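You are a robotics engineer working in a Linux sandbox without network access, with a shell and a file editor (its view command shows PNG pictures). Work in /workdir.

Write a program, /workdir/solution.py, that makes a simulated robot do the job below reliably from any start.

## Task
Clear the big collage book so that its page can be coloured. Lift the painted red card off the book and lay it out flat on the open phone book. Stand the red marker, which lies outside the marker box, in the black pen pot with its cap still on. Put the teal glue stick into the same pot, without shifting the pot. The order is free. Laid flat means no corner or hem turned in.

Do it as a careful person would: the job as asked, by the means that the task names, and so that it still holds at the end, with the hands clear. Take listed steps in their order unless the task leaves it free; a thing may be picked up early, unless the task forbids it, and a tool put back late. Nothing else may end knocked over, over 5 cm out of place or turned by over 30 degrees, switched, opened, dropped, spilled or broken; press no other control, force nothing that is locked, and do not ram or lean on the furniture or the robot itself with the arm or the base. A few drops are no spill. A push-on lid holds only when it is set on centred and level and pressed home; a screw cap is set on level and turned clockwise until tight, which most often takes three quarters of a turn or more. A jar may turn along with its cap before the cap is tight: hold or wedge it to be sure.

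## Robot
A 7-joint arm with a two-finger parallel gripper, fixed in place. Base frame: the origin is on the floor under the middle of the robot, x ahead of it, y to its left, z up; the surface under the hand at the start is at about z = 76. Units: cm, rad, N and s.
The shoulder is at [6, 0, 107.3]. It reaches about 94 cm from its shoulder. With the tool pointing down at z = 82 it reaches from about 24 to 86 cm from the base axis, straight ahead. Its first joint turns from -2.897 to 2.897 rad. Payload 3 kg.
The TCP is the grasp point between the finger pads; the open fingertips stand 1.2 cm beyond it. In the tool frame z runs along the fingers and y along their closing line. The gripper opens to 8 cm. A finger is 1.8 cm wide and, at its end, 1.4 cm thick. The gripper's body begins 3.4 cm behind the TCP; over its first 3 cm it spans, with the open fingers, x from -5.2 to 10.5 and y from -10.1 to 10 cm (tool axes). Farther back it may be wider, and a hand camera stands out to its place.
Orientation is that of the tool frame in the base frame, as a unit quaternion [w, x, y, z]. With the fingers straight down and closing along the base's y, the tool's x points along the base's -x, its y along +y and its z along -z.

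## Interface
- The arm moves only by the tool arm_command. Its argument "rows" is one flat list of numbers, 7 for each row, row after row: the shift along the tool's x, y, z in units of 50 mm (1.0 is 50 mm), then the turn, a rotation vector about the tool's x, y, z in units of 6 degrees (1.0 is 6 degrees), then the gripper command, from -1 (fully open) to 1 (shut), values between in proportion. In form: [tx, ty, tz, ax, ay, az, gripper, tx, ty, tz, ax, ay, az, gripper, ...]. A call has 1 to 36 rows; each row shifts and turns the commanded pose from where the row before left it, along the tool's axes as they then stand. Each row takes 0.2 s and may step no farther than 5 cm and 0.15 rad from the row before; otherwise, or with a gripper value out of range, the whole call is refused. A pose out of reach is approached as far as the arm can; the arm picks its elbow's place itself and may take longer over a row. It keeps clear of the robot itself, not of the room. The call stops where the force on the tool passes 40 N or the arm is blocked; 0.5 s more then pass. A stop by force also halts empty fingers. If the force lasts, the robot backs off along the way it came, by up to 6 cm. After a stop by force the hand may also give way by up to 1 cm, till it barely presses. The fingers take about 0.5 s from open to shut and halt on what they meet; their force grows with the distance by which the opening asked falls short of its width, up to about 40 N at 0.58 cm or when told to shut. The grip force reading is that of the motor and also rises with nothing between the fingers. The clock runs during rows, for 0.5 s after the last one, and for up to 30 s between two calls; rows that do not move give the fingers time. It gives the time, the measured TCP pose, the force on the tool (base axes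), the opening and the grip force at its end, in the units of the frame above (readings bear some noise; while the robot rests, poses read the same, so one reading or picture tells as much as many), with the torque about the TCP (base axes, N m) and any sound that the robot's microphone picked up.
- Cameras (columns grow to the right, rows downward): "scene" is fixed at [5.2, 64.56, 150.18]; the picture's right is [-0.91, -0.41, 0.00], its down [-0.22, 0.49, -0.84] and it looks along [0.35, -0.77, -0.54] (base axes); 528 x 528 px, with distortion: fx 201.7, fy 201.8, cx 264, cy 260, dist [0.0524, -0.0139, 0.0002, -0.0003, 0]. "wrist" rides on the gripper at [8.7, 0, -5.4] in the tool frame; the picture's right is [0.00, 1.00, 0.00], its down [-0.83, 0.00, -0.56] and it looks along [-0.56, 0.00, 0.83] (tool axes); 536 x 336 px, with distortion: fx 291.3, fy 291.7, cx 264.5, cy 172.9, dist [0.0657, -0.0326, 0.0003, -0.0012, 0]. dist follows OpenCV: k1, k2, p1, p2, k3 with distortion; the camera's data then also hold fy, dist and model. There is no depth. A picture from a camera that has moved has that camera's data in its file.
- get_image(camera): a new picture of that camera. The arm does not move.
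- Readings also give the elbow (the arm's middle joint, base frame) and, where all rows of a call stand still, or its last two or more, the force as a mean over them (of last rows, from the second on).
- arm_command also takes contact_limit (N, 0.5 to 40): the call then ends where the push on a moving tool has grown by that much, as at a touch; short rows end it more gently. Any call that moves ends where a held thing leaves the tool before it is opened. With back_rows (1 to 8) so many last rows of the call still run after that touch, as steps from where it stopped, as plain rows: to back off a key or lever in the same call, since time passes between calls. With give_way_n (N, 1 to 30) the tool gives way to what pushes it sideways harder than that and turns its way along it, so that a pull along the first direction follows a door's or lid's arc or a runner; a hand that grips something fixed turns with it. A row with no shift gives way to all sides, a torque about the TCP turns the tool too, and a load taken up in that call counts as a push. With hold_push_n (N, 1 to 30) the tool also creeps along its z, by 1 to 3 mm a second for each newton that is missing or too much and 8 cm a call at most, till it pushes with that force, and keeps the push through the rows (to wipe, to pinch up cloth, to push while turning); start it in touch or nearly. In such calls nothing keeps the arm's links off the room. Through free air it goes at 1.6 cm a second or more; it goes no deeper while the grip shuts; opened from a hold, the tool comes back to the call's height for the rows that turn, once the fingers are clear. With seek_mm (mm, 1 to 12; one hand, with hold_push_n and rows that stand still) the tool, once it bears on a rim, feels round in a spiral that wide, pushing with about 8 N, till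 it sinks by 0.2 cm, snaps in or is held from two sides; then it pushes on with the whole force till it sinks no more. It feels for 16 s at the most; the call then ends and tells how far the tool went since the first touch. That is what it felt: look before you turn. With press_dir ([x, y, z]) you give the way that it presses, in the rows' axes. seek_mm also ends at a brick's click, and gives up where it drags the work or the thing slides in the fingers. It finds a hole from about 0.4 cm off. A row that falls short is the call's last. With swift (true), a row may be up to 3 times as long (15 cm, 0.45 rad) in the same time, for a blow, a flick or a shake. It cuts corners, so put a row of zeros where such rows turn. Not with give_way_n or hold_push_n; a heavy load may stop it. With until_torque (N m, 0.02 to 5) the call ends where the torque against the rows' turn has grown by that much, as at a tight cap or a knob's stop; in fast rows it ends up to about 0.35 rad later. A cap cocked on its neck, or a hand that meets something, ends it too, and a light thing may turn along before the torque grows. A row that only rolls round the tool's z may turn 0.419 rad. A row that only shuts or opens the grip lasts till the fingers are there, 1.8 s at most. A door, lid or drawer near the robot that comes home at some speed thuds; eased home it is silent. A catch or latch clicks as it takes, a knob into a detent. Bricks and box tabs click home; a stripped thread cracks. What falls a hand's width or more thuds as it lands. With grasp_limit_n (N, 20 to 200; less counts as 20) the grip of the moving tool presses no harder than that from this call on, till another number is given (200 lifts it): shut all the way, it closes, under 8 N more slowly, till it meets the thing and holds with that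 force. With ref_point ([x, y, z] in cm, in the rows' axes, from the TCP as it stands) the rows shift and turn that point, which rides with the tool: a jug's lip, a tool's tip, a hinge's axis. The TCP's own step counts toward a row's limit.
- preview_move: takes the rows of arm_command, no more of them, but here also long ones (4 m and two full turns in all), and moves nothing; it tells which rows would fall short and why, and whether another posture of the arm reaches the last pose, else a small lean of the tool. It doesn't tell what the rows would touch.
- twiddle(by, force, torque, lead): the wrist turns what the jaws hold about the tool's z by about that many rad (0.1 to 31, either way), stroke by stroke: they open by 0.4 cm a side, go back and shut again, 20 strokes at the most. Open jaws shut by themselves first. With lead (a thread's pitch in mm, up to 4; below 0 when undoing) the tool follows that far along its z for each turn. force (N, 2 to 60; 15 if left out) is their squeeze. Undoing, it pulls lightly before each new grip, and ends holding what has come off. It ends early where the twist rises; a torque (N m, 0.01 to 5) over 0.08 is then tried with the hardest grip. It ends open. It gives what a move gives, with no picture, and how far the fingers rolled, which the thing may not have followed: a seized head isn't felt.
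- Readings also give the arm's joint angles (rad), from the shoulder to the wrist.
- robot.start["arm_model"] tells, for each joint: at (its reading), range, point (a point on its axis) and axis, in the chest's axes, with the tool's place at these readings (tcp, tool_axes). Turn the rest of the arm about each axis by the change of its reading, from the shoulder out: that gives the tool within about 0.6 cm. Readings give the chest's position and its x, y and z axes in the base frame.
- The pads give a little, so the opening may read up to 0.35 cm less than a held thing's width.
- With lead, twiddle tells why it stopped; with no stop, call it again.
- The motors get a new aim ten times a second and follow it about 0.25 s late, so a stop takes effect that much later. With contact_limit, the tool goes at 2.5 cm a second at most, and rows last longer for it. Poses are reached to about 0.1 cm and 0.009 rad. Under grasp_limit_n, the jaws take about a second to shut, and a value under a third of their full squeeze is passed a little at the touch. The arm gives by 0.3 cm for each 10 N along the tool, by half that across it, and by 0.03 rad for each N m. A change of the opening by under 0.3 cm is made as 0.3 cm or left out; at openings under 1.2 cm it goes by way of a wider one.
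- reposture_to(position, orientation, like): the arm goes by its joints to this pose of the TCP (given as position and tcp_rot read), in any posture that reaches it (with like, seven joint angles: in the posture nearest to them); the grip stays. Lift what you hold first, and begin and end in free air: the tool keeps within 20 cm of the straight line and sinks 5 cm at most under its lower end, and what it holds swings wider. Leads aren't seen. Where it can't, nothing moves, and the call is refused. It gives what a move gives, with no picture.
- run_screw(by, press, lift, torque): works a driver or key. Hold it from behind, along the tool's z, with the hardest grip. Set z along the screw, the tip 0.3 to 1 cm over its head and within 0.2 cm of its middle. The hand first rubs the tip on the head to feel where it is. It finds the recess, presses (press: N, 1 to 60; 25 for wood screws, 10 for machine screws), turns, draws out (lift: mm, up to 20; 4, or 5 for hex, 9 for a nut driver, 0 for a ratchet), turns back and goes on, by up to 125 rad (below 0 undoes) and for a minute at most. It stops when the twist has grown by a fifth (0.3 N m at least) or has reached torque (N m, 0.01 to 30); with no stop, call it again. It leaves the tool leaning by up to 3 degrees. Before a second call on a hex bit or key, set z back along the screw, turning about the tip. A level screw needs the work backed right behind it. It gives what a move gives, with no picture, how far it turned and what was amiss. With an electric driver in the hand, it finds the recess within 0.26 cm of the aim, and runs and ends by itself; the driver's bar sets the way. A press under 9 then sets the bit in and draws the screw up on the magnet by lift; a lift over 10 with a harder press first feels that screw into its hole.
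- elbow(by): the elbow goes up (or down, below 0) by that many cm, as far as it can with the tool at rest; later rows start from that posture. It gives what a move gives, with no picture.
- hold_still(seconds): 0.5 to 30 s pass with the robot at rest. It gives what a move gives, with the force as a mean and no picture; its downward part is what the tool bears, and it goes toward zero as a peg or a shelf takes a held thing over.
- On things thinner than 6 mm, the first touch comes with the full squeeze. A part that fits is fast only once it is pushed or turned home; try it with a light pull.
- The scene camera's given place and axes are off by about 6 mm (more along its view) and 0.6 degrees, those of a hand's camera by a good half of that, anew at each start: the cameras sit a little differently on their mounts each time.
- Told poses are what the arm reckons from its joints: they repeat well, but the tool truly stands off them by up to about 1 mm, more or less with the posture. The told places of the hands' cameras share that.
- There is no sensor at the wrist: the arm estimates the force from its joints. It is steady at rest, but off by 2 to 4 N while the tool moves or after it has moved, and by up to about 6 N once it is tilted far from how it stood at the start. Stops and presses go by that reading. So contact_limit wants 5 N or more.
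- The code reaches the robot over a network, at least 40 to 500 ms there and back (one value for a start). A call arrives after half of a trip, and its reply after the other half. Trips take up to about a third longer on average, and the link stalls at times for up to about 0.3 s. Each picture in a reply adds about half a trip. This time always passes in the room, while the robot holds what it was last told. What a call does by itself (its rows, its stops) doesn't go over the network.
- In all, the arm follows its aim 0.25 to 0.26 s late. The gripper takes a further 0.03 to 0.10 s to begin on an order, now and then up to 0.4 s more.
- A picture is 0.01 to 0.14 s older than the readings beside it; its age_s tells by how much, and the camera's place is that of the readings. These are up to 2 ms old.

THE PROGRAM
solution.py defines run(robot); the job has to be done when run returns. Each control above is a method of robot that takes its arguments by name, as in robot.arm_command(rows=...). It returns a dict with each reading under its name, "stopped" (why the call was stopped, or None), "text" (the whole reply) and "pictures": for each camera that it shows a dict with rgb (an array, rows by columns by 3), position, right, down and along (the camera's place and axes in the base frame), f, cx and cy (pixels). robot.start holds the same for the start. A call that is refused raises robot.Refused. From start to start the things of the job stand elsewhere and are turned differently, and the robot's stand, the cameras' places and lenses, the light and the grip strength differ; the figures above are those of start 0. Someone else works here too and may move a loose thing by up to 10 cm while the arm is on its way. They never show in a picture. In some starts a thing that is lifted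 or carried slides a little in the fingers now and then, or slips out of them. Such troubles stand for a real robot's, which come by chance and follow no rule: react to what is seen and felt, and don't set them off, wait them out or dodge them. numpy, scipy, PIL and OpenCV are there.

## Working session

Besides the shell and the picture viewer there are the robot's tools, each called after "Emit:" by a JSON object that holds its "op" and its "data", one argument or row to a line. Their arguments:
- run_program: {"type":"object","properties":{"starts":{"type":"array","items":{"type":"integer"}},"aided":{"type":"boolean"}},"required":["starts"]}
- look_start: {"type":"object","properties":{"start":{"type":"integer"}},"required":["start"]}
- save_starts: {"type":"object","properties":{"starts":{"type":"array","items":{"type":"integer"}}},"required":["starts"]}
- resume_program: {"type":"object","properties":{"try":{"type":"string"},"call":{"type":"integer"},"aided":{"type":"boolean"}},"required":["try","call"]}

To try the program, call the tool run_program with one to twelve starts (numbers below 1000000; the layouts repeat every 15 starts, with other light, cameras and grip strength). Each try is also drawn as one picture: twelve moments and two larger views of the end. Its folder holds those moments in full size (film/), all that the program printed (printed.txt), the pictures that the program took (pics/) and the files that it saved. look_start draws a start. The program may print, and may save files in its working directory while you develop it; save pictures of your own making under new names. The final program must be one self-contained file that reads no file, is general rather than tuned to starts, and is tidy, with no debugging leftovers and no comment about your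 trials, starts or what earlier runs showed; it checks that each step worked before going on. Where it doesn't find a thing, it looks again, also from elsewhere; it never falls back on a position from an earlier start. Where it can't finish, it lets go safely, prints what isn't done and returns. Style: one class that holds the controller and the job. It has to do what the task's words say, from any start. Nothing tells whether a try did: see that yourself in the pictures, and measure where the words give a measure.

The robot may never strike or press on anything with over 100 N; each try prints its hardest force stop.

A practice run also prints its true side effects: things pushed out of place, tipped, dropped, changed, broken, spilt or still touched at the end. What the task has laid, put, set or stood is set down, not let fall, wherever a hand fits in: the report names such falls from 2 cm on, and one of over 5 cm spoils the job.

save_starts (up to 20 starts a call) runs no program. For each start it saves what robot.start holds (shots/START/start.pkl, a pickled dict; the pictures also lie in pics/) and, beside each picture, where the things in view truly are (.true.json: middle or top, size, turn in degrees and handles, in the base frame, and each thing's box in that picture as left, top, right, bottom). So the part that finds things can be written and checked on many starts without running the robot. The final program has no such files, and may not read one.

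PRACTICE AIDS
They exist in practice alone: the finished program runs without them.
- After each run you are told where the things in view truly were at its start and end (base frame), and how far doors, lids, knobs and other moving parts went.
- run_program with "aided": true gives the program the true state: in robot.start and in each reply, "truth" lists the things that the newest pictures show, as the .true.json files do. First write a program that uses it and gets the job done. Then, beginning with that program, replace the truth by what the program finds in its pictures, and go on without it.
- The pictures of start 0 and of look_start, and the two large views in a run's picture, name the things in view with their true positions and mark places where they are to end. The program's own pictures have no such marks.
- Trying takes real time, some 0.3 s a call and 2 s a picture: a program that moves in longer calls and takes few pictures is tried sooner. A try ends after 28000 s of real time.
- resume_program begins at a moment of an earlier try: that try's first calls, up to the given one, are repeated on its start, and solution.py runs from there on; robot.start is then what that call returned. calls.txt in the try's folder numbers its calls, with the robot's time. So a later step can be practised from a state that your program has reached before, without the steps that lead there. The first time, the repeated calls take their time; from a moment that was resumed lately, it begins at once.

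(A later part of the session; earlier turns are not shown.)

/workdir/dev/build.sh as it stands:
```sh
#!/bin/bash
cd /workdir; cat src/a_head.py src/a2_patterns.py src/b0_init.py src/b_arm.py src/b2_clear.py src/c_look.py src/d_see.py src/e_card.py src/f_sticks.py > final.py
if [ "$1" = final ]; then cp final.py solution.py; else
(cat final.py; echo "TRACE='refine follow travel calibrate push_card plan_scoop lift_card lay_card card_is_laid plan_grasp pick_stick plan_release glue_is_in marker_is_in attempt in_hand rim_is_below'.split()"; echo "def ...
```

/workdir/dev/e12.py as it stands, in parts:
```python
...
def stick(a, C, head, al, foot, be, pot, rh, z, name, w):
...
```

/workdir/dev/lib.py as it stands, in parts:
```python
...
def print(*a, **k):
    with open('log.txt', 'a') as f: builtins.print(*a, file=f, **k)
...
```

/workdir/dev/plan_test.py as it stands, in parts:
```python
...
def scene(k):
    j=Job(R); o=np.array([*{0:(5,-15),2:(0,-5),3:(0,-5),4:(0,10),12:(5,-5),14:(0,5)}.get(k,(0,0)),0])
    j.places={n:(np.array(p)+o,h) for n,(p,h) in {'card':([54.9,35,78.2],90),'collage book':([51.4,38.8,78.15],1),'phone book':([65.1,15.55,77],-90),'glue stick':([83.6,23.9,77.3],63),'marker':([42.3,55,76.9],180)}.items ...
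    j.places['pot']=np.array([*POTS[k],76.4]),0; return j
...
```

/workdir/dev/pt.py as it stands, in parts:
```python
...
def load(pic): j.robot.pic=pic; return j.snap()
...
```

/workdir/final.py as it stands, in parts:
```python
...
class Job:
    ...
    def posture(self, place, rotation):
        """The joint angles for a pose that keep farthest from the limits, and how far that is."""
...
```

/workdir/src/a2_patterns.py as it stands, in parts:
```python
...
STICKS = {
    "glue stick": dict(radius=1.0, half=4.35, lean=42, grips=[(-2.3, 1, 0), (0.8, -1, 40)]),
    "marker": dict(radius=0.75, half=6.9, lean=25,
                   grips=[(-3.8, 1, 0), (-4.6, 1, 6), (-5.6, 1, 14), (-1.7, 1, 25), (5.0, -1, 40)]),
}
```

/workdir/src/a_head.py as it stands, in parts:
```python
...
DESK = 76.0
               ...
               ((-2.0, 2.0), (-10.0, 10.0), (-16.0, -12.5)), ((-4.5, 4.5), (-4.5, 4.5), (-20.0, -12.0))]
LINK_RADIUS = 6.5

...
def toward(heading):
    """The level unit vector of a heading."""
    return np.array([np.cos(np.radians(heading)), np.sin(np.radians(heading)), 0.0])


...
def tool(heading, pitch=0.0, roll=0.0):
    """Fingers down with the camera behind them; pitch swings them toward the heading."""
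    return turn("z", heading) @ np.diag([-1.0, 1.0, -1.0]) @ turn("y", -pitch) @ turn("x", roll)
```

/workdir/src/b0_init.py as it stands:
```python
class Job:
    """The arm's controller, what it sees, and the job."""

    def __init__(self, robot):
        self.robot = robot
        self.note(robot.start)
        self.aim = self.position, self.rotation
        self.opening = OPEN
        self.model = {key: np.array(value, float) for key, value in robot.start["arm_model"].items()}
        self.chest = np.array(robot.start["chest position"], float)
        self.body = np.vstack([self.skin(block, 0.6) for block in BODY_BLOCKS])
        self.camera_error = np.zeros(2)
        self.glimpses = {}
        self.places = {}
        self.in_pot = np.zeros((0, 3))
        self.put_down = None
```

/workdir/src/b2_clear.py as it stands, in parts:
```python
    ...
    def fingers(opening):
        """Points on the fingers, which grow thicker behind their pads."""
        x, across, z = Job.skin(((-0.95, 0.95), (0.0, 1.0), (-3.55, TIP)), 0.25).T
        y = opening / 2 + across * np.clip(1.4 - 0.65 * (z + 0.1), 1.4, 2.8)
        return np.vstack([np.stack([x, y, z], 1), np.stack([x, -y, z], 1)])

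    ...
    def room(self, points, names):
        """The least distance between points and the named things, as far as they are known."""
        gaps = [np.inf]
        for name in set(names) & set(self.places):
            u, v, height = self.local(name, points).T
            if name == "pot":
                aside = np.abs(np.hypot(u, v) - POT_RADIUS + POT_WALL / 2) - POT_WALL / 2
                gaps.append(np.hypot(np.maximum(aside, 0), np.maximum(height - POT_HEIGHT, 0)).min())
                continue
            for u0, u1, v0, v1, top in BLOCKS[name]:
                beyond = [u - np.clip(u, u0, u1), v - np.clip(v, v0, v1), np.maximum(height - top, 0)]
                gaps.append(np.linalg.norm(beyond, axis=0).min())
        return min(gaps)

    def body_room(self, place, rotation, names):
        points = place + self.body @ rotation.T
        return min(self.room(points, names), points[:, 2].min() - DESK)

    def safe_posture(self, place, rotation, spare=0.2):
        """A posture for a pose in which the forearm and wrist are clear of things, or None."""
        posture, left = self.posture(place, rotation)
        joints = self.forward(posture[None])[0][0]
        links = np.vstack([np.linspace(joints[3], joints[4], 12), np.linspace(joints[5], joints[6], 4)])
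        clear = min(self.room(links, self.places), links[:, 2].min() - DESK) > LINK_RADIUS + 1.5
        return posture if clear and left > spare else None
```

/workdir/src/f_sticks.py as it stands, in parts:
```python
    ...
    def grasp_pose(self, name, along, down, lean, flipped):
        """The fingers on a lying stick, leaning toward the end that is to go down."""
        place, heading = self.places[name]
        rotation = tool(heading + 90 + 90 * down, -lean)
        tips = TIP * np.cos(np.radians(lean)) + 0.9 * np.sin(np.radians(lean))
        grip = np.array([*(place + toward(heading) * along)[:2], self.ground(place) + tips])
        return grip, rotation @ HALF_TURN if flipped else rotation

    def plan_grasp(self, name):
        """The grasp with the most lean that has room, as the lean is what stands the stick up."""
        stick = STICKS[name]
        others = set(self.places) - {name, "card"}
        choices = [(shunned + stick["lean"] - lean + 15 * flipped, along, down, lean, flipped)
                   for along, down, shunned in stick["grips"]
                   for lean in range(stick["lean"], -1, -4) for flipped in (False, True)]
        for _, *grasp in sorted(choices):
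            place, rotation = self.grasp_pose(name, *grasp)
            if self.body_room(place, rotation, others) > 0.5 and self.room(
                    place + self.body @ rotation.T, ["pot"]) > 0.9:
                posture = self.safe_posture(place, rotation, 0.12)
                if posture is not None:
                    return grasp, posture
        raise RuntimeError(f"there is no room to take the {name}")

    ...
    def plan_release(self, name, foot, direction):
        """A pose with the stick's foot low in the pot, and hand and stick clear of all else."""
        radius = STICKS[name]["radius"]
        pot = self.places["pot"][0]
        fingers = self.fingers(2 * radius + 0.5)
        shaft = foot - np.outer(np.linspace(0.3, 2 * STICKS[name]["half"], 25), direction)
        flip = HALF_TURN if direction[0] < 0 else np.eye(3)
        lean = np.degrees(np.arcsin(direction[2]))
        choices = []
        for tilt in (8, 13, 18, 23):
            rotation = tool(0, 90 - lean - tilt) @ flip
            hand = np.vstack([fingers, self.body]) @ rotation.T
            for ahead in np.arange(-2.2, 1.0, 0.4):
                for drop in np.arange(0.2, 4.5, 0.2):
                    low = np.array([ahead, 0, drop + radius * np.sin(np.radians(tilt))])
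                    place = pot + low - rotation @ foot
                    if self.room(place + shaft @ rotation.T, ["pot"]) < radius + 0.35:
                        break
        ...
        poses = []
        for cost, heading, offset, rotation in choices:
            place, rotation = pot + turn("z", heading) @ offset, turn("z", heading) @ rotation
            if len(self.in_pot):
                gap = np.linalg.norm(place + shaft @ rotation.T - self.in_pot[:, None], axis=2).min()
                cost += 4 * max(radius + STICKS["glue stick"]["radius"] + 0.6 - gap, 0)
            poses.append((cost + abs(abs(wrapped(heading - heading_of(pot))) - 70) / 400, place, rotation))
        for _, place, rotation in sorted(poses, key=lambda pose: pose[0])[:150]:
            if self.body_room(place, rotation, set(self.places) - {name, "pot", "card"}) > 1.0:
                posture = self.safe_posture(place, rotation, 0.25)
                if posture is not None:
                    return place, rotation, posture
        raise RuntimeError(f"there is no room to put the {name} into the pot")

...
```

```bash
cd /workdir; python3 - <<'E'
import re
s=open('src/b2_clear.py').read()
s=s.replace("for name in set(names) & set(self.places):\n            u, v, height","for name in set(names) & set(self.places) - {\"card\"}:\n            u, v, height")
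open('src/b2_clear.py','w').write(s)
s=open('src/f_sticks.py').read()
s=s.replace('{name, "card"}','{name}').replace('{name, "pot", "card"}','{name, "pot"}')
open('src/f_sticks.py','w').write(s)
s=open('src/b0_init.py').read()
s=s.replace("        self.glimpses = {}\n","        self.picture = None\n        self.glimpses = {}\n")
open('src/b0_init.py','w').write(s)
E
dev/build.sh; time python3 dev/plan_test.py
```

```text
Traceback (most recent call last):
  File "/workdir/dev/plan_test.py", line 16, in <module>
    P,Q,q2=j.plan_release(n,foot,d); F=P+Q@foot-j.places['pot'][0]
           ~~~~~~~~~~~~~~^^^^^^^^^^
  File "/workdir/final.py", line 740, in plan_release
    raise RuntimeError(f"there is no room to put the {name} into the pot")
RuntimeError: there is no room to put the marker into the pot

real	0m1.945s
user	0m2.114s
sys	0m0.036s
```

```bash
cd /workdir; cat > dev/t6.py <<'E'
exec(open('dev/plan_test.py').read().split("if __name__")[0])
j=scene(0); n='marker'
g,q=j.plan_grasp(n); print(g); p,Rm=j.grasp_pose(n,*g); c,h=j.places[n]; d=toward(h)*g[1]
foot=Rm.T@(np.array([*c[:2],p[2]-1.5+STICKS[n]['radius']])+d*STICKS[n]['half']-p); d=Rm.T@d
print(foot,d)
radius=.75; pot=j.places['pot'][0]; fingers=j.fingers(2); direction=d
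shaft = foot - np.outer(np.linspace(0.3, 13.8, 25), direction)
lean = np.degrees(np.arcsin(direction[2]))
for tilt in (8,13,18,23):
    rotation = tool(0, 90 - lean - tilt)
    for ahead in np.arange(-2.2,3,.4):
        low=np.array([ahead,0,.2+radius*np.sin(np.radians(tilt))]); place=pot+low-rotation@foot
        print(tilt,round(ahead,1),place-pot,rotation@direction,round(j.room(place+shaft@rotation.T,['pot']),2),round(j.room(place+fingers@rotation.T,['pot']),2),round(j.room(place+j.body@rotation.T,['pot']),2))
E
python3 dev/t6.py
```

```text
[-3.8, 1, 1, False]
[10.69 -0.    0.94] [ 1.   -0.    0.02]
8 -2.2 [-1.45  0.   11.  ] [-0.14 -0.   -0.99] 1.44 0.77 1.29
8 -1.8 [-1.05  0.   11.  ] [-0.14 -0.   -0.99] 1.84 0.81 0.9
8 -1.4 [-0.65  0.   11.  ] [-0.14 -0.   -0.99] 2.24 0.84 0.52
8 -1.0 [-0.25  0.   11.  ] [-0.14 -0.   -0.99] 2.64 0.86 0.15
8 -0.6 [ 0.15  0.   11.  ] [-0.14 -0.   -0.99] 2.91 0.89 0.0
8 -0.2 [ 0.55  0.   11.  ] [-0.14 -0.   -0.99] 2.51 0.85 0.0
8 0.2 [ 0.95  0.   11.  ] [-0.14 -0.   -0.99] 2.11 0.67 0.0
8 0.6 [ 1.35  0.   11.  ] [-0.14 -0.   -0.99] 1.71 0.51 0.0
8 1.0 [ 1.75  0.   11.  ] [-0.14 -0.   -0.99] 1.31 0.47 0.0
8 1.4 [ 2.15  0.   11.  ] [-0.14 -0.   -0.99] 0.91 0.47 0.0
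8 1.8 [ 2.55  0.   11.  ] [-0.14 -0.   -0.99] 0.52 0.47 0.0
8 2.2 [ 2.95  0.   11.  ] [-0.14 -0.   -0.99] 0.16 0.49 0.0
8 2.6 [ 3.35  0.   11.  ] [-0.14 -0.   -0.99] 0.0 0.55 0.0
13 -2.2 [-0.52  0.   10.96] [-0.22 -0.   -0.97] 1.47 0.9 0.57
13 -1.8 [-0.12  0.   10.96] [-0.22 -0.   -0.97] 1.87 0.94 0.17
13 -1.4 [ 0.28  0.   10.96] [-0.22 -0.   -0.97] 2.27 0.96 0.0
13 -1.0 [ 0.68  0.   10.96] [-0.22 -0.   -0.97] 2.45 0.77 0.0
13 -0.6 [ 1.08  0.   10.96] [-0.22 -0.   -0.97] 2.06 0.57 0.0
13 -0.2 [ 1.48  0.   10.96] [-0.22 -0.   -0.97] 1.68 0.39 0.0
13 0.2 [ 1.88  0.   10.96] [-0.22 -0.   -0.97] 1.31 0.34 0.0
13 0.6 [ 2.28  0.   10.96] [-0.22 -0.   -0.97] 0.91 0.34 0.0
13 1.0 [ 2.68  0.   10.96] [-0.22 -0.   -0.97] 0.51 0.34 0.0
13 1.4 [ 3.08  0.   10.96] [-0.22 -0.   -0.97] 0.11 0.38 0.0
13 1.8 [ 3.48  0.   10.96] [-0.22 -0.   -0.97] 0.0 0.47 0.0
13 2.2 [ 3.88  0.   10.96] [-0.22 -0.   -0.97] 0.0 0.58 0.0
13 2.6 [ 4.28  0.   10.96] [-0.22 -0.   -0.97] 0.0 0.66 0.0
18 -2.2 [ 0.39  0.   10.84] [-0.31 -0.   -0.95] 1.49 0.91 0.23
18 -1.8 [ 0.79  0.   10.84] [-0.31 -0.   -0.95] 1.89 0.7 0.23
18 -1.4 [ 1.19  0.   10.84] [-0.31 -0.   -0.95] 2.0 0.47 0.23
18 -1.0 [ 1.59  0.   10.84] [-0.31 -0.   -0.95] 1.61 0.22 0.23
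18 -0.6 [ 1.99  0.   10.84] [-0.31 -0.   -0.95] 1.22 0.14 0.23
18 -0.2 [ 2.39  0.   10.84] [-0.31 -0.   -0.95] 0.86 0.14 0.0
18 0.2 [ 2.79  0.   10.84] [-0.31 -0.   -0.95] 0.53 0.14 0.0
18 0.6 [ 3.19  0.   10.84] [-0.31 -0.   -0.95] 0.13 0.22 0.0
18 1.0 [ 3.59  0.   10.84] [-0.31 -0.   -0.95] 0.0 0.32 0.0
18 1.4 [ 3.99  0.   10.84] [-0.31 -0.   -0.95] 0.0 0.46 0.0
18 1.8 [ 4.39  0.   10.84] [-0.31 -0.   -0.95] 0.0 0.58 0.0
18 2.2 [ 4.79  0.   10.84] [-0.31 -0.   -0.95] 0.0 0.71 0.0
18 2.6 [ 5.19  0.   10.84] [-0.31 -0.   -0.95] 0.0 0.84 0.0
23 -2.2 [ 1.29  0.   10.64] [-0.39 -0.   -0.92] 1.52 0.4 0.4
23 -1.8 [ 1.69  0.   10.64] [-0.39 -0.   -0.92] 1.5 0.14 0.4
23 -1.4 [ 2.09  0.   10.64] [-0.39 -0.   -0.92] 1.15 0.0 0.4
23 -1.0 [ 2.49  0.   10.64] [-0.39 -0.   -0.92] 0.77 0.0 0.32
23 -0.6 [ 2.89  0.   10.64] [-0.39 -0.   -0.92] 0.39 0.0 0.0
23 -0.2 [ 3.29  0.   10.64] [-0.39 -0.   -0.92] 0.17 0.0 0.0
23 0.2 [ 3.69  0.   10.64] [-0.39 -0.   -0.92] 0.0 0.13 0.0
23 0.6 [ 4.09  0.   10.64] [-0.39 -0.   -0.92] 0.0 0.27 0.0
23 1.0 [ 4.49  0.   10.64] [-0.39 -0.   -0.92] 0.0 0.44 0.0
23 1.4 [ 4.89  0.   10.64] [-0.39 -0.   -0.92] 0.0 0.59 0.0
23 1.8 [ 5.29  0.   10.64] [-0.39 -0.   -0.92] 0.0 0.76 0.0
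23 2.2 [ 5.69  0.   10.64] [-0.39 -0.   -0.92] 0.0 0.91 0.0
23 2.6 [ 6.09  0.   10.64] [-0.39 -0.   -0.92] 0.0 1.08 0.0
```

```bash
cd /workdir; cat > dev/t6.py <<'E'
exec(open('dev/plan_test.py').read().split("if __name__")[0])
for k in (0,1,7,11):
  j=scene(k); n='marker'; print('L',k)
  for along in (-3.8,-1.7,-.5):
    for lean in (29,25,21,17,13,9,5):
        p,Rm=j.grasp_pose(n,along,1,lean,False); q,sp=j.posture(p,Rm)
        print(along,lean,round(j.body_room(p,Rm,set(j.places)-{n}),2),round(j.room(p+j.body@Rm.T,['pot']),2),round(sp,2),j.safe_posture(p,Rm,.12) is not None, end=' | ')
    print()
  print(q)
E
python3 dev/t6.py; python3 -c "
import pickle;s=pickle.load(open('shots/0/start.pkl','rb'));print(s['arm_model']['range'])"
```

```text
L 0
-3.8 29 0.0 21.59 0.91 False | -3.8 25 0.0 21.3 0.94 False | -3.8 21 0.0 21.02 0.97 False | -3.8 17 0.01 20.73 0.87 False | -3.8 13 0.41 20.46 0.78 False | -3.8 9 0.78 20.19 0.7 False | -3.8 5 1.13 19.93 0.61 False | 
-1.7 29 0.0 20.07 0.95 False | -1.7 25 0.0 19.8 0.98 False | -1.7 21 0.0 19.53 0.93 False | -1.7 17 0.14 19.26 0.84 False | -1.7 13 0.54 19.0 0.75 False | -1.7 9 0.99 18.76 0.66 True | -1.7 5 1.44 18.51 0.58 True | 
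-0.5 29 0.13 19.24 0.98 False | -0.5 25 0.54 18.98 0.99 False | -0.5 21 0.96 18.72 0.9 False | -0.5 17 1.29 18.47 0.82 True | -0.5 13 1.61 18.22 0.73 True | -0.5 9 1.97 17.98 0.64 True | -0.5 5 2.38 17.75 0.56 True | 
[ 0.65  0.62  0.11  2.03 -0.01  0.56  0.74]
L 1
-3.8 29 0.0 14.41 0.7 False | -3.8 25 0.0 14.2 0.75 False | -3.8 21 0.0 14.0 0.78 False | -3.8 17 0.01 13.81 0.81 False | -3.8 13 0.41 13.62 0.84 False | -3.8 9 0.78 13.45 0.84 False | -3.8 5 1.13 13.28 0.76 False | 
-1.7 29 0.0 13.37 0.75 False | -1.7 25 0.0 13.2 0.79 False | -1.7 21 0.0 13.03 0.82 False | -1.7 17 0.14 12.87 0.85 False | -1.7 13 0.54 12.73 0.88 False | -1.7 9 0.99 12.59 0.8 True | -1.7 5 1.44 12.46 0.73 True | 
-0.5 29 0.13 12.86 0.78 False | -0.5 25 0.54 12.71 0.82 False | -0.5 21 0.96 12.57 0.85 False | -0.5 17 1.29 12.44 0.87 True | -0.5 13 1.61 12.31 0.86 True | -0.5 9 1.97 12.2 0.78 True | -0.5 5 2.38 12.1 0.71 True | 
[0.9  0.79 0.08 1.69 0.02 0.71 0.94]
L 7
-3.8 29 0.0 3.39 0.7 False | -3.8 25 0.0 3.14 0.75 False | -3.8 21 0.0 2.84 0.78 False | -3.8 17 0.01 2.55 0.81 False | -3.8 13 0.41 2.26 0.84 False | -3.8 9 0.78 1.99 0.84 False | -3.8 5 1.13 1.72 0.76 False | 
-1.7 29 0.0 1.34 0.75 False | -1.7 25 0.0 1.04 0.79 False | -1.7 21 0.0 0.74 0.82 False | -1.7 17 0.14 0.45 0.85 False | -1.7 13 0.16 0.16 0.88 False | -1.7 9 0.0 0.0 0.8 False | -1.7 5 0.0 0.0 0.73 False | 
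-0.5 29 0.13 0.14 0.78 False | -0.5 25 0.0 0.0 0.82 False | -0.5 21 0.0 0.0 0.85 False | -0.5 17 0.0 0.0 0.87 False | -0.5 13 0.0 0.0 0.86 False | -0.5 9 0.0 0.0 0.78 False | -0.5 5 0.0 0.0 0.71 False | 
[0.9  0.79 0.08 1.69 0.02 0.71 0.94]
L 11
-3.8 29 0.0 1.33 0.7 False | -3.8 25 0.0 1.3 0.75 False | -3.8 21 0.0 1.3 0.78 False | -3.8 17 0.01 1.05 0.81 False | -3.8 13 0.41 0.76 0.84 False | -3.8 9 0.49 0.49 0.84 False | -3.8 5 0.22 0.22 0.76 False | 
-1.7 29 0.0 0.0 0.75 False | -1.7 25 0.0 0.0 0.79 False | -1.7 21 0.0 0.0 0.82 False | -1.7 17 0.0 0.0 0.85 False | -1.7 13 0.0 0.0 0.88 False | -1.7 9 0.0 0.0 0.8 False | -1.7 5 0.0 0.0 0.73 False | 
-0.5 29 0.0 0.0 0.78 False | -0.5 25 0.0 0.0 0.82 False | -0.5 21 0.0 0.0 0.85 False | -0.5 17 0.0 0.0 0.87 False | -0.5 13 0.0 0.0 0.86 False | -0.5 9 0.0 0.0 0.78 False | -0.5 5 0.0 0.0 0.71 False | 
[0.9  0.79 0.08 1.69 0.02 0.71 0.94]
[[-2.86234, 2.86234], [-1.72788, 1.72788], [-2.86234, 2.86234], [0.10472, 3.03687], [-2.86234, 2.86234], [-0.57596, 3.12414], [-3.64774, 2.07694]]
```

```bash
cd /workdir; ls runs | tail -30; cat dev/e11.py dev/e10.py; python3 - <<'E'
import pickle,numpy as np
np.set_printoptions(precision=2,suppress=True)
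s=pickle.load(open('shots/0/start.pkl','rb'));m=s['arm_model']
for p,a in zip(m['point'],m['axis']): print(np.array(m['tool_axes'])@(np.array(p)-m['tcp']),np.array(m['tool_axes'])@a)
E
```

```text
002_start1
003_start1
004_start3
005_start3
006_start1
006_start5
006_start6
006_start7
006_start8
007_start1
008_start5
009_start10
010_start10
011_start10
012_start10
013_start10
014_start5
015_start1
016_start10
017_start15
017_start17
017_start19
017_start22
018_start15
018_start17
018_start19
018_start22
018_start26
018_start27
def run(robot):
    a = Arm(robot)
    c = robot.start['pictures']['scene']; al = c['along']; h = np.degrees(np.arctan2(al[1], al[0]))
    d = np.array([np.cos(np.radians(h)), np.sin(np.radians(h)), 0]); el = 22
    v = d * np.cos(np.radians(el)) - np.array([0, 0, np.sin(np.radians(el))])
    for n, R in [('a', tool(h + 90, 0, -el)), ('b', tool(h, -el)), ('c', tool(h + 180, el)), ('d', tool(h + 135, 0, 0))]:
        p = c['position'] + v * 32 + R[:, 2] * 7
        q = Rot.from_matrix(R).as_quat()
        try:
            o = robot.reposture_to(position=p.tolist(), orientation=[q[3], q[0], q[1], q[2]]); a.take(o); print(n, o['text'])
            a.shot(n, 'scene')
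        except robot.Refused as e: print(n, e)
def run(robot):
    a = Arm(robot); a.g = 1; print(robot.start['joint angles'])
    p0 = a.p.copy(); p1 = np.array([65.1, 9.6, 90])
    path(a, [(p0 + (p1 - p0) * t + [0, 0, 3 * np.sin(np.pi * t)], tool(-90 + 90 * t, 0, -66), 0) for t in np.linspace(0, 1, 25)[1:]]); a.both('a'); print(a.o['joint angles'])
    a.go([65.1, 9.6, 86.5], step=0.5); a.both('b')
    a.go([65.1, 9.2, 84.8], tool(0, 0, -60), step=0.3); a.both('c')
    a.send([[0] * 6 + [g] for g in np.linspace(1, -1, 10)]); a.g = -1; a.both('d')
    a.go([65.1, 10.2, 81.95], tool(0, 0, -42), step=0.3); a.both('e')
    a.go(a.cp + [0, -2, 0], step=0.3); a.both('f'); print(a.o['joint angles'])
    a.go(a.cp + [0, 0, 8]); a.go(a.view([65, 16, 77], 30, tool(0, -20)), tool(0, -20)); a.both('g')
[36.65 -4.29  1.14] [-0.  0. -1.]
[36.65 -4.29  1.14] [ 0.11  0.99 -0.  ]
[ 53.56  -6.23 -25.48] [ 0.54 -0.06 -0.84]
[ 46.66  -5.41 -29.92] [0.12 0.99 0.  ]
[  8.74  -1.01 -20.69] [-0.9   0.1   0.43]
[  8.74  -1.01 -20.69] [0.11 0.99 0.  ]
[ -0.01   0.   -10.  ] [0. 0. 1.]
```

```bash
cd /workdir; grep -l marker dev/e*.py; cat dev/e12.py; cat runs/015_start1/printed.txt | head -40
```

```text
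dev/e1.py
dev/e12.py
def quat(R):
    q = Rot.from_matrix(R).as_quat(); return [float(x) for x in (q[3], *q[:3])]
def rep(a, p, R, like=None):
    k = {} if like is None else dict(like=like)
    o = a.r.reposture_to(position=[float(x) for x in p], orientation=quat(R), **k); a.take(o); a.cp, a.cR = a.p.copy(), a.R.copy(); print('rep', o['time_s'], a.p, o['joint angles'], o['stopped'])
def st(a, *names):
    for n in names: print('   ', {k: v for k, v in a.truth.get(n, {}).items() if k not in ('box',)})
def stick(a, C, head, al, foot, be, pot, rh, z, name, w):
    u = rz(head)[:, 0]; R = tool(head + 180, -al)
    p = np.array(C, float); 
    rep(a, p + [0, 0, 14] , R)
    a.go(p + [0, 0, 3], R, w=w); a.shot(name + '0_w'); a.go(p + [0, 0, 1.2], R); a.go(p + [0, 0, -0.3], R, step=0.1, contact_limit=5)
    a.go(a.p + [0, 0, 0.15], R); a.grip(0); a.shot(name + '1_w')
    F = R.T @ (p + u * foot - a.p)
    a.go(a.p + [0, 0, 20], R, step=1.5); a.shot(name + '2_w'); st(a, name)
    R = tool(rh, be); d = R @ F; print('foot', d)
    top = np.array([pot[0] - d[0] * 0.25, pot[1] - d[1] * 0.25, z])
    rep(a, top + [0, 0, 14], R); a.shot(name + '3_w'); st(a, name)
    a.go(top + [0, 0, 2] , R, step=1); a.go(top, R, step=0.3, contact_limit=5); a.shot(name + '4_w'); st(a, name)
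    a.grip(2.8); a.shot(name + '5_w'); a.go(a.p - R[:, 2] * 5, step=1); a.go(a.p + [0, 0, 8])
    R = tool(rh, -30); a.go(a.view([*pot[:2], 85], 17, R), R); a.shot(name + '6_w'); st(a, name, 'pen pot')
def run(robot):
    a = Arm(robot); pot = a.truth['pen pot']['centre']
    u = rz(63)[:, 0]
    stick(a, np.array([83.6, 23.8, 77.3]) - 2.2 * u, 63, 38, 6.5, 32, pot, 0, 84.6, 'teal glue stick', 4)
    stick(a, [43.5, 55, 76.9], 183, 25, 8.0, 45, pot, 90, 85.6, 'red marker', 3.5)
```

```bash
cd /workdir; python3 - <<'E'
s=open('src/b2_clear.py').read()
s=s.replace("""        links = np.vstack([np.linspace(joints[3], joints[4], 12), np.linspace(joints[5], joints[6], 4)])
        clear = min(self.room(links, self.places), links[:, 2].min() - DESK) > LINK_RADIUS + 1.5
""","""        forearm = np.linspace(joints[3], joints[4], 12)
        clear = min(self.room(forearm, self.places), forearm[:, 2].min() - DESK) > FOREARM_ROOM
""")
open('src/b2_clear.py','w').write(s)
s=open('src/a_head.py').read()
s=s.replace("LINK_RADIUS = 6.5","FOREARM_ROOM = 8.0")
open('src/a_head.py','w').write(s)
s=open('src/a2_patterns.py').read()
s=s.replace("""grips=[(-3.8, 1, 0), (-4.6, 1, 6), (-5.6, 1, 14), (-1.7, 1, 25), (5.0, -1, 40)]""","""grips=[(-3.8, 1, 0), (-4.6, 1, 2), (-5.4, 1, 4), (-1.2, 1, 20), (5.0, -1, 40)]""")
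open('src/a2_patterns.py','w').write(s)
s=open('src/f_sticks.py').read()
s=s.replace("(8, 13, 18, 23)","(8, 13, 18, 23, 28)").replace("range(stick[\"lean\"], -1, -4)","range(stick[\"lean\"], -1, -2)")
open('src/f_sticks.py','w').write(s)
E
dev/build.sh; time python3 dev/plan_test.py
```

```text
0 scoop ((-1.7763568394002505e-15), 0, False) | [-2.3, 1, 42, False] z 86.0 foot [ 0.87 -0.5   3.02] tilt 13 head 150 | [-3.8, 1, 11, False] z 87.4 foot [1.56 1.56 0.3 ] tilt 8 head -135 0.9
1 scoop ((3.9999999999999982), 0, False) | [-2.3, 1, 42, False] z 86.0 foot [ 0.26 -0.97  3.02] tilt 13 head 105 | [-3.8, 1, 11, False] z 87.4 foot [2.2 0.  0.3] tilt 8 head 180 0.3
2 scoop ((-1.7763568394002505e-15), 0, False) | [-2.3, 1, 42, False] z 86.0 foot [ 0.5  -0.87  3.02] tilt 13 head 120 | [-3.8, 1, 11, False] z 87.4 foot [2.13 0.57 0.3 ] tilt 8 head -165 0.3
3 scoop ((-1.7763568394002505e-15), 0, False) | [-2.3, 1, 42, False] z 86.0 foot [ 0.87 -0.5   3.02] tilt 13 head 150 | [-3.8, 1, 11, False] z 87.4 foot [1.56 1.56 0.3 ] tilt 8 head -135 0.7
4 scoop ((-1.7763568394002505e-15), 0, False) | [-2.3, 1, 42, False] z 86.0 foot [ 0.5  -0.87  3.02] tilt 13 head 120 | [-3.8, 1, 11, False] z 87.4 foot [2.13 0.57 0.3 ] tilt 8 head -165 0.2
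5 scoop ((-5.500000000000002), 0, True) | [-2.3, 1, 42, False] z 86.0 foot [ 0.5  -0.87  3.02] tilt 13 head 120 | [-3.8, 1, 11, False] z 87.4 foot [2.2 0.  0.3] tilt 8 head 180 0.4
6 scoop ((-1.7763568394002505e-15), 0, False) | [-2.3, 1, 42, False] z 86.0 foot [ 0.5  -0.87  3.02] tilt 13 head 120 | [-3.8, 1, 11, False] z 87.4 foot [2.13 0.57 0.3 ] tilt 8 head -165 0.4
7 scoop ((-1.7763568394002505e-15), 0, True) | [-2.3, 1, 42, False] z 86.0 foot [ 0.5  -0.87  3.02] tilt 13 head 120 | [-3.8, 1, 11, False] z 87.4 foot [-1.91 -1.1   0.3 ] tilt 8 head 30 0.3
8 scoop ((-1.7763568394002505e-15), 0, False) | [-2.3, 1, 42, False] z 86.0 foot [ 0.   -1.    3.02] tilt 13 head 90 | [-3.8, 1, 11, False] z 87.4 foot [ 2.13 -0.57  0.3 ] tilt 8 head 165 0.3
9 scoop ((1.9999999999999982), 0, False) | [-2.3, 1, 42, False] z 86.0 foot [ 0.26 -0.97  3.02] tilt 13 head 105 | [-3.8, 1, 11, False] z 87.4 foot [-2.2  0.   0.3] tilt 8 head 0 0.3
10 scoop ((-1.7763568394002505e-15), 0, False) | [-2.3, 1, 42, False] z 86.0 foot [ 0.5  -0.87  3.02] tilt 13 head 120 | [-3.8, 1, 11, False] z 87.4 foot [2.13 0.57 0.3 ] tilt 8 head -165 0.4
11 scoop ((-1.7763568394002505e-15), 0, True) | [-2.3, 1, 42, False] z 86.0 foot [ 0.5  -0.87  3.02] tilt 13 head 120 | [-4.6, 1, 7, False] z 88.2 foot [-1.91 -1.1   0.3 ] tilt 8 head 30 0.3
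12 scoop ((-1.7763568394002505e-15), 0, False) | [-2.3, 1, 42, False] z 86.0 foot [ 0.   -1.    3.02] tilt 13 head 90 | [-3.8, 1, 11, False] z 87.4 foot [ 2.13 -0.57  0.3 ] tilt 8 head 165 0.3
13 scoop ((-1.7763568394002505e-15), 0, False) | [-2.3, 1, 42, False] z 86.0 foot [ 0.87 -0.5   3.02] tilt 13 head 150 | [-3.8, 1, 11, False] z 87.4 foot [1.56 1.56 0.3 ] tilt 8 head -135 0.7
14 scoop ((-1.7763568394002505e-15), 0, False) | [-2.3, 1, 42, False] z 86.0 foot [ 0.26 -0.97  3.02] tilt 13 head 105 | [-3.8, 1, 11, False] z 87.4 foot [ 2.13 -0.57  0.3 ] tilt 8 head 165 0.3
real	0m6.400s
user	0m6.447s
sys	0m0.099s
```

Emit:
{"op": "run_program", "data": {
  "starts": [16,20,25],
  "aided": true
}}

```text
start 16: the program ran to its end; ended at 300 s after 163 calls; force stops 0; side effects: none; picture: runs/020_start16/film.png
truly, at the start (base frame, cm): painted red card middle [65.0, 38.2, 78.2], its own corners [[57.9, 48.1, 78.1], [58.0, 28.1, 78.1], [72.2, 28.3, 78.1], [72.0, 48.2, 78.1]], 100% lying open; open phone book top [65.1, 14.6, 77.0], turned -90.0 degrees; red marker middle [42.0, 55.0, 76.9], turned -87.0 degrees; pot top [36.4, 29.1, 76.4], turned -146.0 degrees; teal glue stick middle [83.6, 23.8, 77.3], turned 153.0 degrees; pen pot middle [36.4, 29.1, 80.9], turned -146.0 degrees
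truly, at the end (base frame, cm): painted red card middle [65.1, 14.2, 77.1], its own corners [[75.8, 20.2, 77.0], [55.9, 22.3, 77.0], [54.4, 8.2, 77.0], [74.3, 6.1, 77.0]], 100% lying open; open phone book top [65.1, 14.6, 77.0], turned -90.0 degrees; red marker middle [34.1, 39.6, 76.8], turned 40.0 degrees; pot top [36.4, 29.1, 76.4], turned -146.0 degrees; teal glue stick middle [36.8, 28.1, 80.9], turned 95.0 degrees; pen pot middle [36.4, 29.1, 80.9], turned -146.0 degrees; knob of the teal glue stick middle [36.8, 28.1, 84.6], turned to 180.1 degrees (shut 0.0, open 720.0); cap of the red marker middle [30.9, 43.5, 76.8], turned 40.0 degrees; cap of the green marker middle [52.6, 50.9, 79.0], turned -179.0 degrees; cap of the blue marker middle [54.3, 51.0, 79.0], turned 1.0 degrees; cap of the orange marker middle [56.1, 51.0, 79.0], turned 1.0 degrees; tuck flap of the marker box middle [61.0, 46.2, 78.8], turned to 94.0 degrees (shut 0.0, open 90.0); cap of the purple marker middle [58.2, 51.0, 79.0], turned -179.0 degrees; lid of the marker box middle [61.0, 47.9, 78.4], turned to 74.1 degrees (shut 0.0, open 180.0); cap of the brown marker middle [60.0, 51.0, 79.0], turned 1.0 degrees; quilt page of the glue book middle [65.6, 38.6, 78.1], turned to -0.0 degrees (shut 0.0, open 180.0)
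truly, parts that move: quilt page of the glue book turns from 0 (shut) to 180 (open) degrees: -0 at the start, -0 to -0 on the way, -0 at the end; second page of the glue book turns from 0 (shut) to 180 (open) degrees: -0 at the start, -0 to -0 on the way, -0 at the end; third page of the glue book turns from 0 (shut) to 180 (open) degrees: -0 at the start, -0 to -0 on the way, -0 at the end; tuck flap of the marker box turns from 0 (shut) to 90 (open) degrees: 94 at the start, 94 to 94 on the way, 94 at the end; lid of the marker box turns from 0 (shut) to 180 (open) degrees: 74 at the start, 74 to 74.1 on the way, 74.1 at the end; knob of the teal glue stick turns from 0 (shut) to 720 (open) degrees: 180 at the start, 180 to 180.1 on the way, 180.1 at the end; knob of the plum glue stick turns from 0 (shut) to 720 (open) degrees: 180 at the start, 180 to 180 on the way, 180 at the end

start 20: the program ran to its end; ended at 249 s after 161 calls; force stops 0; side effects: none; picture: runs/020_start20/film.png
truly, at the start (base frame, cm): painted red card middle [65.0, 38.2, 78.2], its own corners [[57.9, 48.1, 78.1], [58.0, 28.1, 78.1], [72.2, 28.3, 78.1], [72.0, 48.2, 78.1]], 100% lying open; open phone book top [65.1, 14.6, 77.0], turned -90.0 degrees; red marker middle [42.0, 55.0, 76.9], turned -87.0 degrees; teal glue stick middle [83.6, 23.8, 77.3], turned 153.0 degrees; pen pot middle [36.9, 39.6, 80.9], turned -145.0 degrees; striped paper tape middle [59.5, 2.3, 76.7], turned -90.0 degrees
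truly, at the end (base frame, cm): painted red card middle [64.9, 14.2, 77.1], its own corners [[74.4, 22.0, 77.0], [54.5, 20.6, 77.0], [55.5, 6.5, 77.0], [75.4, 7.9, 77.0]], 100% lying open; open phone book top [65.1, 14.6, 77.0], turned -90.0 degrees; red marker middle [30.7, 44.0, 76.8], turned -177.0 degrees; teal glue stick middle [37.2, 38.9, 80.9], turned 107.0 degrees; pen pot middle [36.9, 39.6, 80.9], turned -145.0 degrees; knob of the teal glue stick middle [37.2, 38.9, 84.6], turned to 180.0 degrees (shut 0.0, open 720.0); cap of the green marker middle [52.6, 50.9, 79.0], turned -179.0 degrees; cap of the blue marker middle [54.4, 51.0, 79.0], turned 0.0 degrees; cap of the red marker middle [30.4, 49.1, 76.8], turned -177.0 degrees; cap of the orange marker middle [56.1, 51.0, 79.0], turned 1.0 degrees; green marker middle [52.5, 56.0, 78.9], turned -179.0 degrees; cap of the purple marker middle [58.2, 51.0, 79.0], turned -179.0 degrees; blue marker middle [54.3, 56.1, 79.0], turned 0.0 degrees; cap of the brown marker middle [60.0, 51.1, 79.0], turned 0.0 degrees; orange marker middle [56.1, 56.1, 78.9], turned 1.0 degrees; tuck flap of the marker box middle [61.0, 46.2, 78.8], turned to 94.0 degrees (shut 0.0, open 90.0)
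truly, parts that move: quilt page of the glue book turns from 0 (shut) to 180 (open) degrees: -0 at the start, -0 to -0 on the way, -0 at the end; second page of the glue book turns from 0 (shut) to 180 (open) degrees: -0 at the start, -0 to -0 on the way, -0 at the end; third page of the glue book turns from 0 (shut) to 180 (open) degrees: -0 at the start, -0 to -0 on the way, -0 at the end; tuck flap of the marker box turns from 0 (shut) to 90 (open) degrees: 94 at the start, 94 to 94 on the way, 94 at the end; lid of the marker box turns from 0 (shut) to 180 (open) degrees: 74 at the start, 74 to 74.1 on the way, 74.1 at the end; knob of the teal glue stick turns from 0 (shut) to 720 (open) degrees: 180 at the start, 180 to 180 on the way, 180 at the end; knob of the plum glue stick turns from 0 (shut) to 720 (open) degrees: 180 at the start, 180 to 180 on the way, 180 at the end

start 25: the program ran to its end; ended at 234 s after 137 calls; force stops 0; side effects: none; picture: runs/020_start25/film.png
truly, at the start (base frame, cm): painted red card middle [65.0, 38.2, 78.2], its own corners [[57.9, 48.1, 78.1], [58.0, 28.1, 78.1], [72.2, 28.3, 78.1], [72.0, 48.2, 78.1]], 100% lying open; open phone book top [65.1, 14.6, 77.0], turned -90.0 degrees; red marker middle [42.0, 55.0, 76.9], turned -87.0 degrees; pot top [35.3, 18.2, 76.4], turned 5.0 degrees; teal glue stick middle [83.6, 23.8, 77.3], turned 153.0 degrees; pen pot middle [35.3, 18.2, 80.9], turned 5.0 degrees; cap of the green marker middle [52.6, 50.9, 79.0], turned -179.0 degrees; cap of the blue marker middle [54.4, 51.0, 79.0], turned 0.0 degrees; cap of the red marker middle [47.1, 55.0, 77.1], turned -87.0 degrees; cap of the orange marker middle [56.2, 51.0, 79.0], turned 1.0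 degrees; green marker middle [52.5, 56.0, 78.9], turned -179.0 degrees; cap of the purple marker middle [58.2, 51.0, 79.0], turned -179.0 degrees; blue marker middle [54.3, 56.1, 79.0], turned 0.0 degrees; cap of the brown marker middle [60.0, 51.1, 79.0], turned 0.0 degrees; tuck flap of the marker box middle [61.0, 46.2, 78.8], turned to 94.0 degrees (shut 0.0, open 90.0); orange marker middle [56.1, 56.1, 78.9], turned 1.0 degrees
truly, at the end (base frame, cm): painted red card middle [65.0, 38.2, 78.2], its own corners [[57.9, 48.1, 78.1], [58.0, 28.1, 78.1], [72.2, 28.3, 78.1], [72.0, 48.2, 78.1]], 100% lying open; open phone book top [65.1, 14.6, 77.0], turned -90.0 degrees; red marker middle [29.0, 21.0, 76.8], turned 6.0 degrees; pot top [35.4, 18.3, 76.4], turned 4.0 degrees; teal glue stick middle [35.9, 18.1, 80.9], turned 112.0 degrees; pen pot middle [35.4, 18.3, 80.9], turned 4.0 degrees; knob of the teal glue stick middle [35.9, 18.1, 84.6], turned to 180.1 degrees (shut 0.0, open 720.0); cap of the red marker middle [28.5, 26.1, 76.8], turned 6.0 degrees; top page of the phone book middle [65.1, 14.6, 77.0], its own corners [[51.4, 24.0, 77.0], [51.1, 5.4, 77.0], [78.8, 5.1, 77.0], [79.1, 23.7, 77.0]], 100% lying open; old phone book middle [65.5, 15.5, 77.0], turned -90.0 degrees; striped paper tape middle [59.5, 2.3, 76.7], turned -90.0 degrees; cap of the green marker middle [52.6, 50.9, 79.0], turned -179.0 degrees; quilt page of the glue book middle [65.7, 38.7, 78.1], turned to -0.0 degrees (shut 0.0, open 180.0); second page of the glue book middle [65.7, 38.7, 78.0], turned to -0.0 degrees (shut 0.0, open 180.0); third page of the glue book middle [65.7, 38.7, 77.9], turned to -0.0 degrees (shut 0.0, open 180.0); torn snippet of cream paper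 middle [66.9, 7.6, 77.0], its own corners [[66.2, 8.4, 77.0], [66.0, 7.3, 77.0], [67.6, 6.9, 77.0], [67.9, 8.0, 77.0]], 100% lying open
truly, parts that move: tuck flap of the marker box turns from 0 (shut) to 90 (open) degrees: 94 at the start, 94 to 94 on the way, 94 at the end; quilt page of the glue book turns from 0 (shut) to 180 (open) degrees: -0 at the start, -0 to -0 on the way, -0 at the end; second page of the glue book turns from 0 (shut) to 180 (open) degrees: -0 at the start, -0 to -0 on the way, -0 at the end; third page of the glue book turns from 0 (shut) to 180 (open) degrees: -0 at the start, -0 to -0 on the way, -0 at the end; lid of the marker box turns from 0 (shut) to 180 (open) degrees: 74 at the start, 74 to 74 on the way, 74 at the end; knob of the teal glue stick turns from 0 (shut) to 720 (open) degrees: 180 at the start, 180 to 180.1 on the way, 180.1 at the end; knob of the plum glue stick turns from 0 (shut) to 720 (open) degrees: 180 at the start, 180 to 180 on the way, 180 at the end; front half of the glue book turns from 180 (shut) to 0 (open) degrees: -0 at the start, -0 to -0 on the way, -0 at the end
Not done: the card is not laid on the phone book; the card's edge is out of reach.
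```

```bash
cd /workdir; cat runs/020_start16/log.txt | cut -c1-200; ls runs/020_start16
```

```text
6s p0 survey (68, 25) {'card': 0.85, 'collage book': 0.91, 'phone book': 0.68, 'glue stick': 0.87, 'marker': 0.66, 'pot': 0.55}
12s p1 survey (42, 30) {'card': 0.85, 'collage book': 0.91, 'phone book': 0.71, 'glue stick': 0.87, 'marker': 0.66, 'pot': 0.63}
17s c8 p2 spot pot (0.77 [36.42 28.95 76.4 ] 0.00)
23s c12 p3 spot pot (0.77 [36.52 28.95 76.4 ] 0.00)
23s c12 p3 calibrate () -> None [-0.01  0.05]
30s c16 p4 spot marker (0.66 [72.45 30.02 76.9 ] 41.00)
32s c18 p5 spot marker (0.65 [72.41 30.1  76.9 ] 40.50)
34s c20 p6 spot marker (0.65 [72.37 30.04 76.9 ] 40.00)
37s p7 survey (68, 25) {'card': 0.85, 'collage book': 0.91, 'phone book': 0.71, 'glue stick': 0.88, 'marker': 0.66, 'pot': 0.56}
42s c24 p8 spot marker (0.65 [72.45 30.11 76.9 ] 41.00)
44s c26 p9 spot marker (0.65 [72.45 30.08 76.9 ] 41.00)
46s c28 p10 spot marker (0.66 [72.41 30.02 76.9 ] 40.50)
49s p11 survey (42, 30) {'card': 0.85, 'collage book': 0.91, 'phone book': 0.72, 'glue stick': 0.88, 'pot': 0.61, 'marker': 0.65}
55s c32 p12 spot marker (0.65 [72.41 30.11 76.9 ] 40.50)
57s c34 p13 spot marker (0.66 [72.4  30.08 76.9 ] 40.50)
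58s c36 p14 spot marker (0.66 [72.44 30.08 76.9 ] 41.00)
63s p15 survey (45, 58) {'card': 0.85, 'collage book': 0.91, 'phone book': 0.72, 'glue stick': 0.88, 'pot': 0.65, 'marker': 0.86}
68s c40 p16 spot marker (0.94 [42.25 54.76 76.9 ] 179.00)
71s c42 p17 spot collage book (0.89 [51.43 38.49 78.15] 1.00)
77s c46 p18 spot phone book (0.90 [65.23 15.37 77.  ] 269.50)
82s c49 p19 spot card (0.89 [65.02 38.06 78.2 ] 91.00)
89s c55 p20 refine (card pic [65.02 38.06 78.2 ] 91.00) -> (0.85 [64.96 38.68 78.2 ] 92.00) 
   stop 57 arm_command [73.93, 39.34, 79.3] [-1.1, 0.1, 2.1] stopped in row 11: the force on the tool changed by as much as was ask
94s c57 p20 follow  -> False ([73.93 39.34 79.3 ] 8.00)
112s c64 p20 push_card (181.00 10.08 5.04) -> None 
      TRUE painted red card [55.1, 34.6, 78.2]   [[47.9, 44.5, 77.9], [48.2, 24.5, 77.9], [62.3, 24.7, 78.0], [62.1, 44.7, 78.1]] in tool 
114s c66 p21 spot card (0.62 [55.11 34.68 78.2 ] 91.00)
116s c68 p22 spot card (0.89 [55.09 34.45 78.2 ] 91.00)
118s c70 p23 spot pot (0.78 [36.47 28.97 76.4 ] 0.00)
118s c70 p23 plan_scoop () -> (5.00 0 False 1.00 14.20) 
128s c75 p24 refine (card pic [55.09 34.45 78.2 ] 91.00) -> (0.89 [54.96 34.72 78.2 ] 91.00) 
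146s c81 p24 lift_card () -> (5.00 0 False 1.00 14.20) ([49.7  39.25 95.05] 0.14)
164s c86 p24 lay_card (5.00 0 False 1.00 14.20) -> None 
      TRUE painted red card [65.1, 14.2, 77.1]   [[75.8, 20.2, 77.0], [55.9, 22.3, 77.0], [54.4, 8.2, 77.0], [74.3, 6.1, 77.0]] in tool 
172s c91 p25 spot card (0.90 [65.22 14.   77.05] 354.00)
172s c91 p25 card_is_laid () -> True 
172s c91 p25 attempt (<bound method Job.move_card of <<run_pat <bound method traced.<locals>.g of <<run) -> None 
175s c93 p26 spot pot (0.78 [36.47 28.97 76.4 ] 0.00)
179s c95 p27 spot glue stick (0.86 [83.69 23.91 77.15] 64.50)
179s c95 p27 plan_grasp (glue stick) -> ((-2.30 1 42 False) [ 0.28  1.09 -0.09  1.24  1.21  0.66  1.32]) 
188s c100 p28 refine (glue stick pic [83.69 23.91 77.15] 64.50) -> (0.86 [83.44 23.56 77.15] 64.00) 
   stop 103 arm_command [82.46, 21.5, 77.77] [1.3, 0.4, 3.0] stopped in row 12: the force on the tool changed by as much as was ask
196s c103 p28 follow  -> False ([82.46 21.5  77.77] 4.19)
202s c107 p28 pick_stick (glue stick) -> ([ 4.47 -0.    4.9 ] [ 0.74 -0.    0.67]) ([ 82.46  21.52 105.98] 1.86)
      TRUE teal glue stick [33.6, 38.3, 98.6] 10.0 109  in tool [1.53 0.1  2.15]
207s c110 p29 spot pot (0.66 [36.52 28.92 76.4 ] 0.00)
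207s c110 p29 plan_release (glue stick [ 4.47 -0.    4.9 ] [ 0.74 -0.    0.67]) -> ([36.46 29.17 86.  ] M [ 0.7   0.07 -0.02  2.65  1.34  0.57 -2.37]) 
      TRUE teal glue stick [36.5, 29.2, 95.2] 95.0 168  in tool [ 1.44 -0.03  2.16]
      TRUE teal glue stick [36.5, 29.2, 88.4] 95.0 168  in tool [ 1.42 -0.05  2.18]
      TRUE teal glue stick [36.4, 29.2, 83.4] 95.0 168  in tool [1.46 0.02 2.21]
      TRUE teal glue stick [36.7, 28.1, 80.9] 95.0 180  in tool 
239s c127 p33 spot pot (0.79 [36.47 28.97 76.4 ] 0.00)
239s c127 p33 glue_is_in () -> True 
239s c127 p33 attempt (<function Job.work.<locals>.<lambda> at  <bound method traced.<locals>.g of <<run) -> None 
240s c129 p34 spot pot (0.79 [36.42 28.97 76.4 ] 0.00)
243s c131 p35 spot marker (0.93 [42.27 54.74 76.9 ] 179.00)
243s c131 p35 plan_grasp (marker) -> ((-3.80 1 11 False) [0.85 0.87 0.07 1.53 0.13 0.86 0.82]) 
251s c136 p36 refine (marker pic [42.27 54.74 76.9 ] 179.00) -> (0.86 [42.6 54.8 76.9] 178.50) 
   stop 139 arm_command [46.29, 54.73, 77.32] [0.5, -0.8, 1.3] stopped in row 13: the force on the tool changed by as much as was ask
259s c139 p36 follow  -> False ([46.29 54.73 77.32] 3.66)
266s c143 p36 pick_stick (marker) -> ([10.29  0.    2.92] [ 0.98 -0.    0.19]) ([ 46.41  54.65 106.04] 1.46)
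      TRUE red marker [32.0, 36.7, 100.5] -75.0 101  in tool [ 4.26 -0.05  1.31]
268s c145 p37 spot pot (0.66 [36.52 28.87 76.4 ] 0.00)
268s c145 p37 plan_release (marker [10.29  0.    2.92] [ 0.98 -0.    0.19]) -> ([36.21 30.02 87.58] M [ 0.41  0.22 -0.02  2.61  1.59  1.22 -2.82]) 
      TRUE red marker [36.1, 30.0, 95.0] 83.0 6  in tool [4.15 0.03 1.39]
   stop 150 arm_command [36.16, 30.11, 95.94] [-0.9, 1.2, 4.7] stopped in row 2: the force on the tool changed by as much as was aske
279s c150 p38 follow  -> False ([36.16 30.11 95.94] 1.46)
      TRUE red marker [36.2, 30.0, 91.6] 83.0 6  in tool [ 4.15 -0.01  1.29]
   stop 152 arm_command [36.17, 30.12, 95.93] [-0.6, 2.1, 4.1] stopped in row 2: the force on the tool changed by as much as was aske
281s c152 p39 follow  -> False ([36.17 30.12 95.93] 1.46)
   SOUND 154 None
      TRUE red marker [34.1, 39.6, 76.8] 40.0 90  in tool 
298s c162 p41 spot pot (0.76 [36.47 28.97 76.4 ] 0.00)
298s c162 p41 marker_is_in () -> True 
298s c162 p41 attempt (<function Job.work.<locals>.<lambda> at  <bound method traced.<locals>.g of <<run) -> None 
calls.txt
film
film.png
log.txt
p00.pkl
p01.pkl
p02.pkl
p03.pkl
p04.pkl
p05.pkl
p06.pkl
p07.pkl
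p08.pkl
p09.pkl
p10.pkl
p11.pkl
p12.pkl
p13.pkl
p14.pkl
p15.pkl
p16.pkl
p17.pkl
p18.pkl
p19.pkl
p20.pkl
p21.pkl
p22.pkl
p23.pkl
p24.pkl
p25.pkl
p26.pkl
p27.pkl
p28.pkl
p29.pkl
p30.pkl
p31.pkl
p32.pkl
p33.pkl
p34.pkl
p35.pkl
p36.pkl
p37.pkl
p38.pkl
p39.pkl
p40.pkl
p41.pkl
pics
printed.txt
solution.py
```

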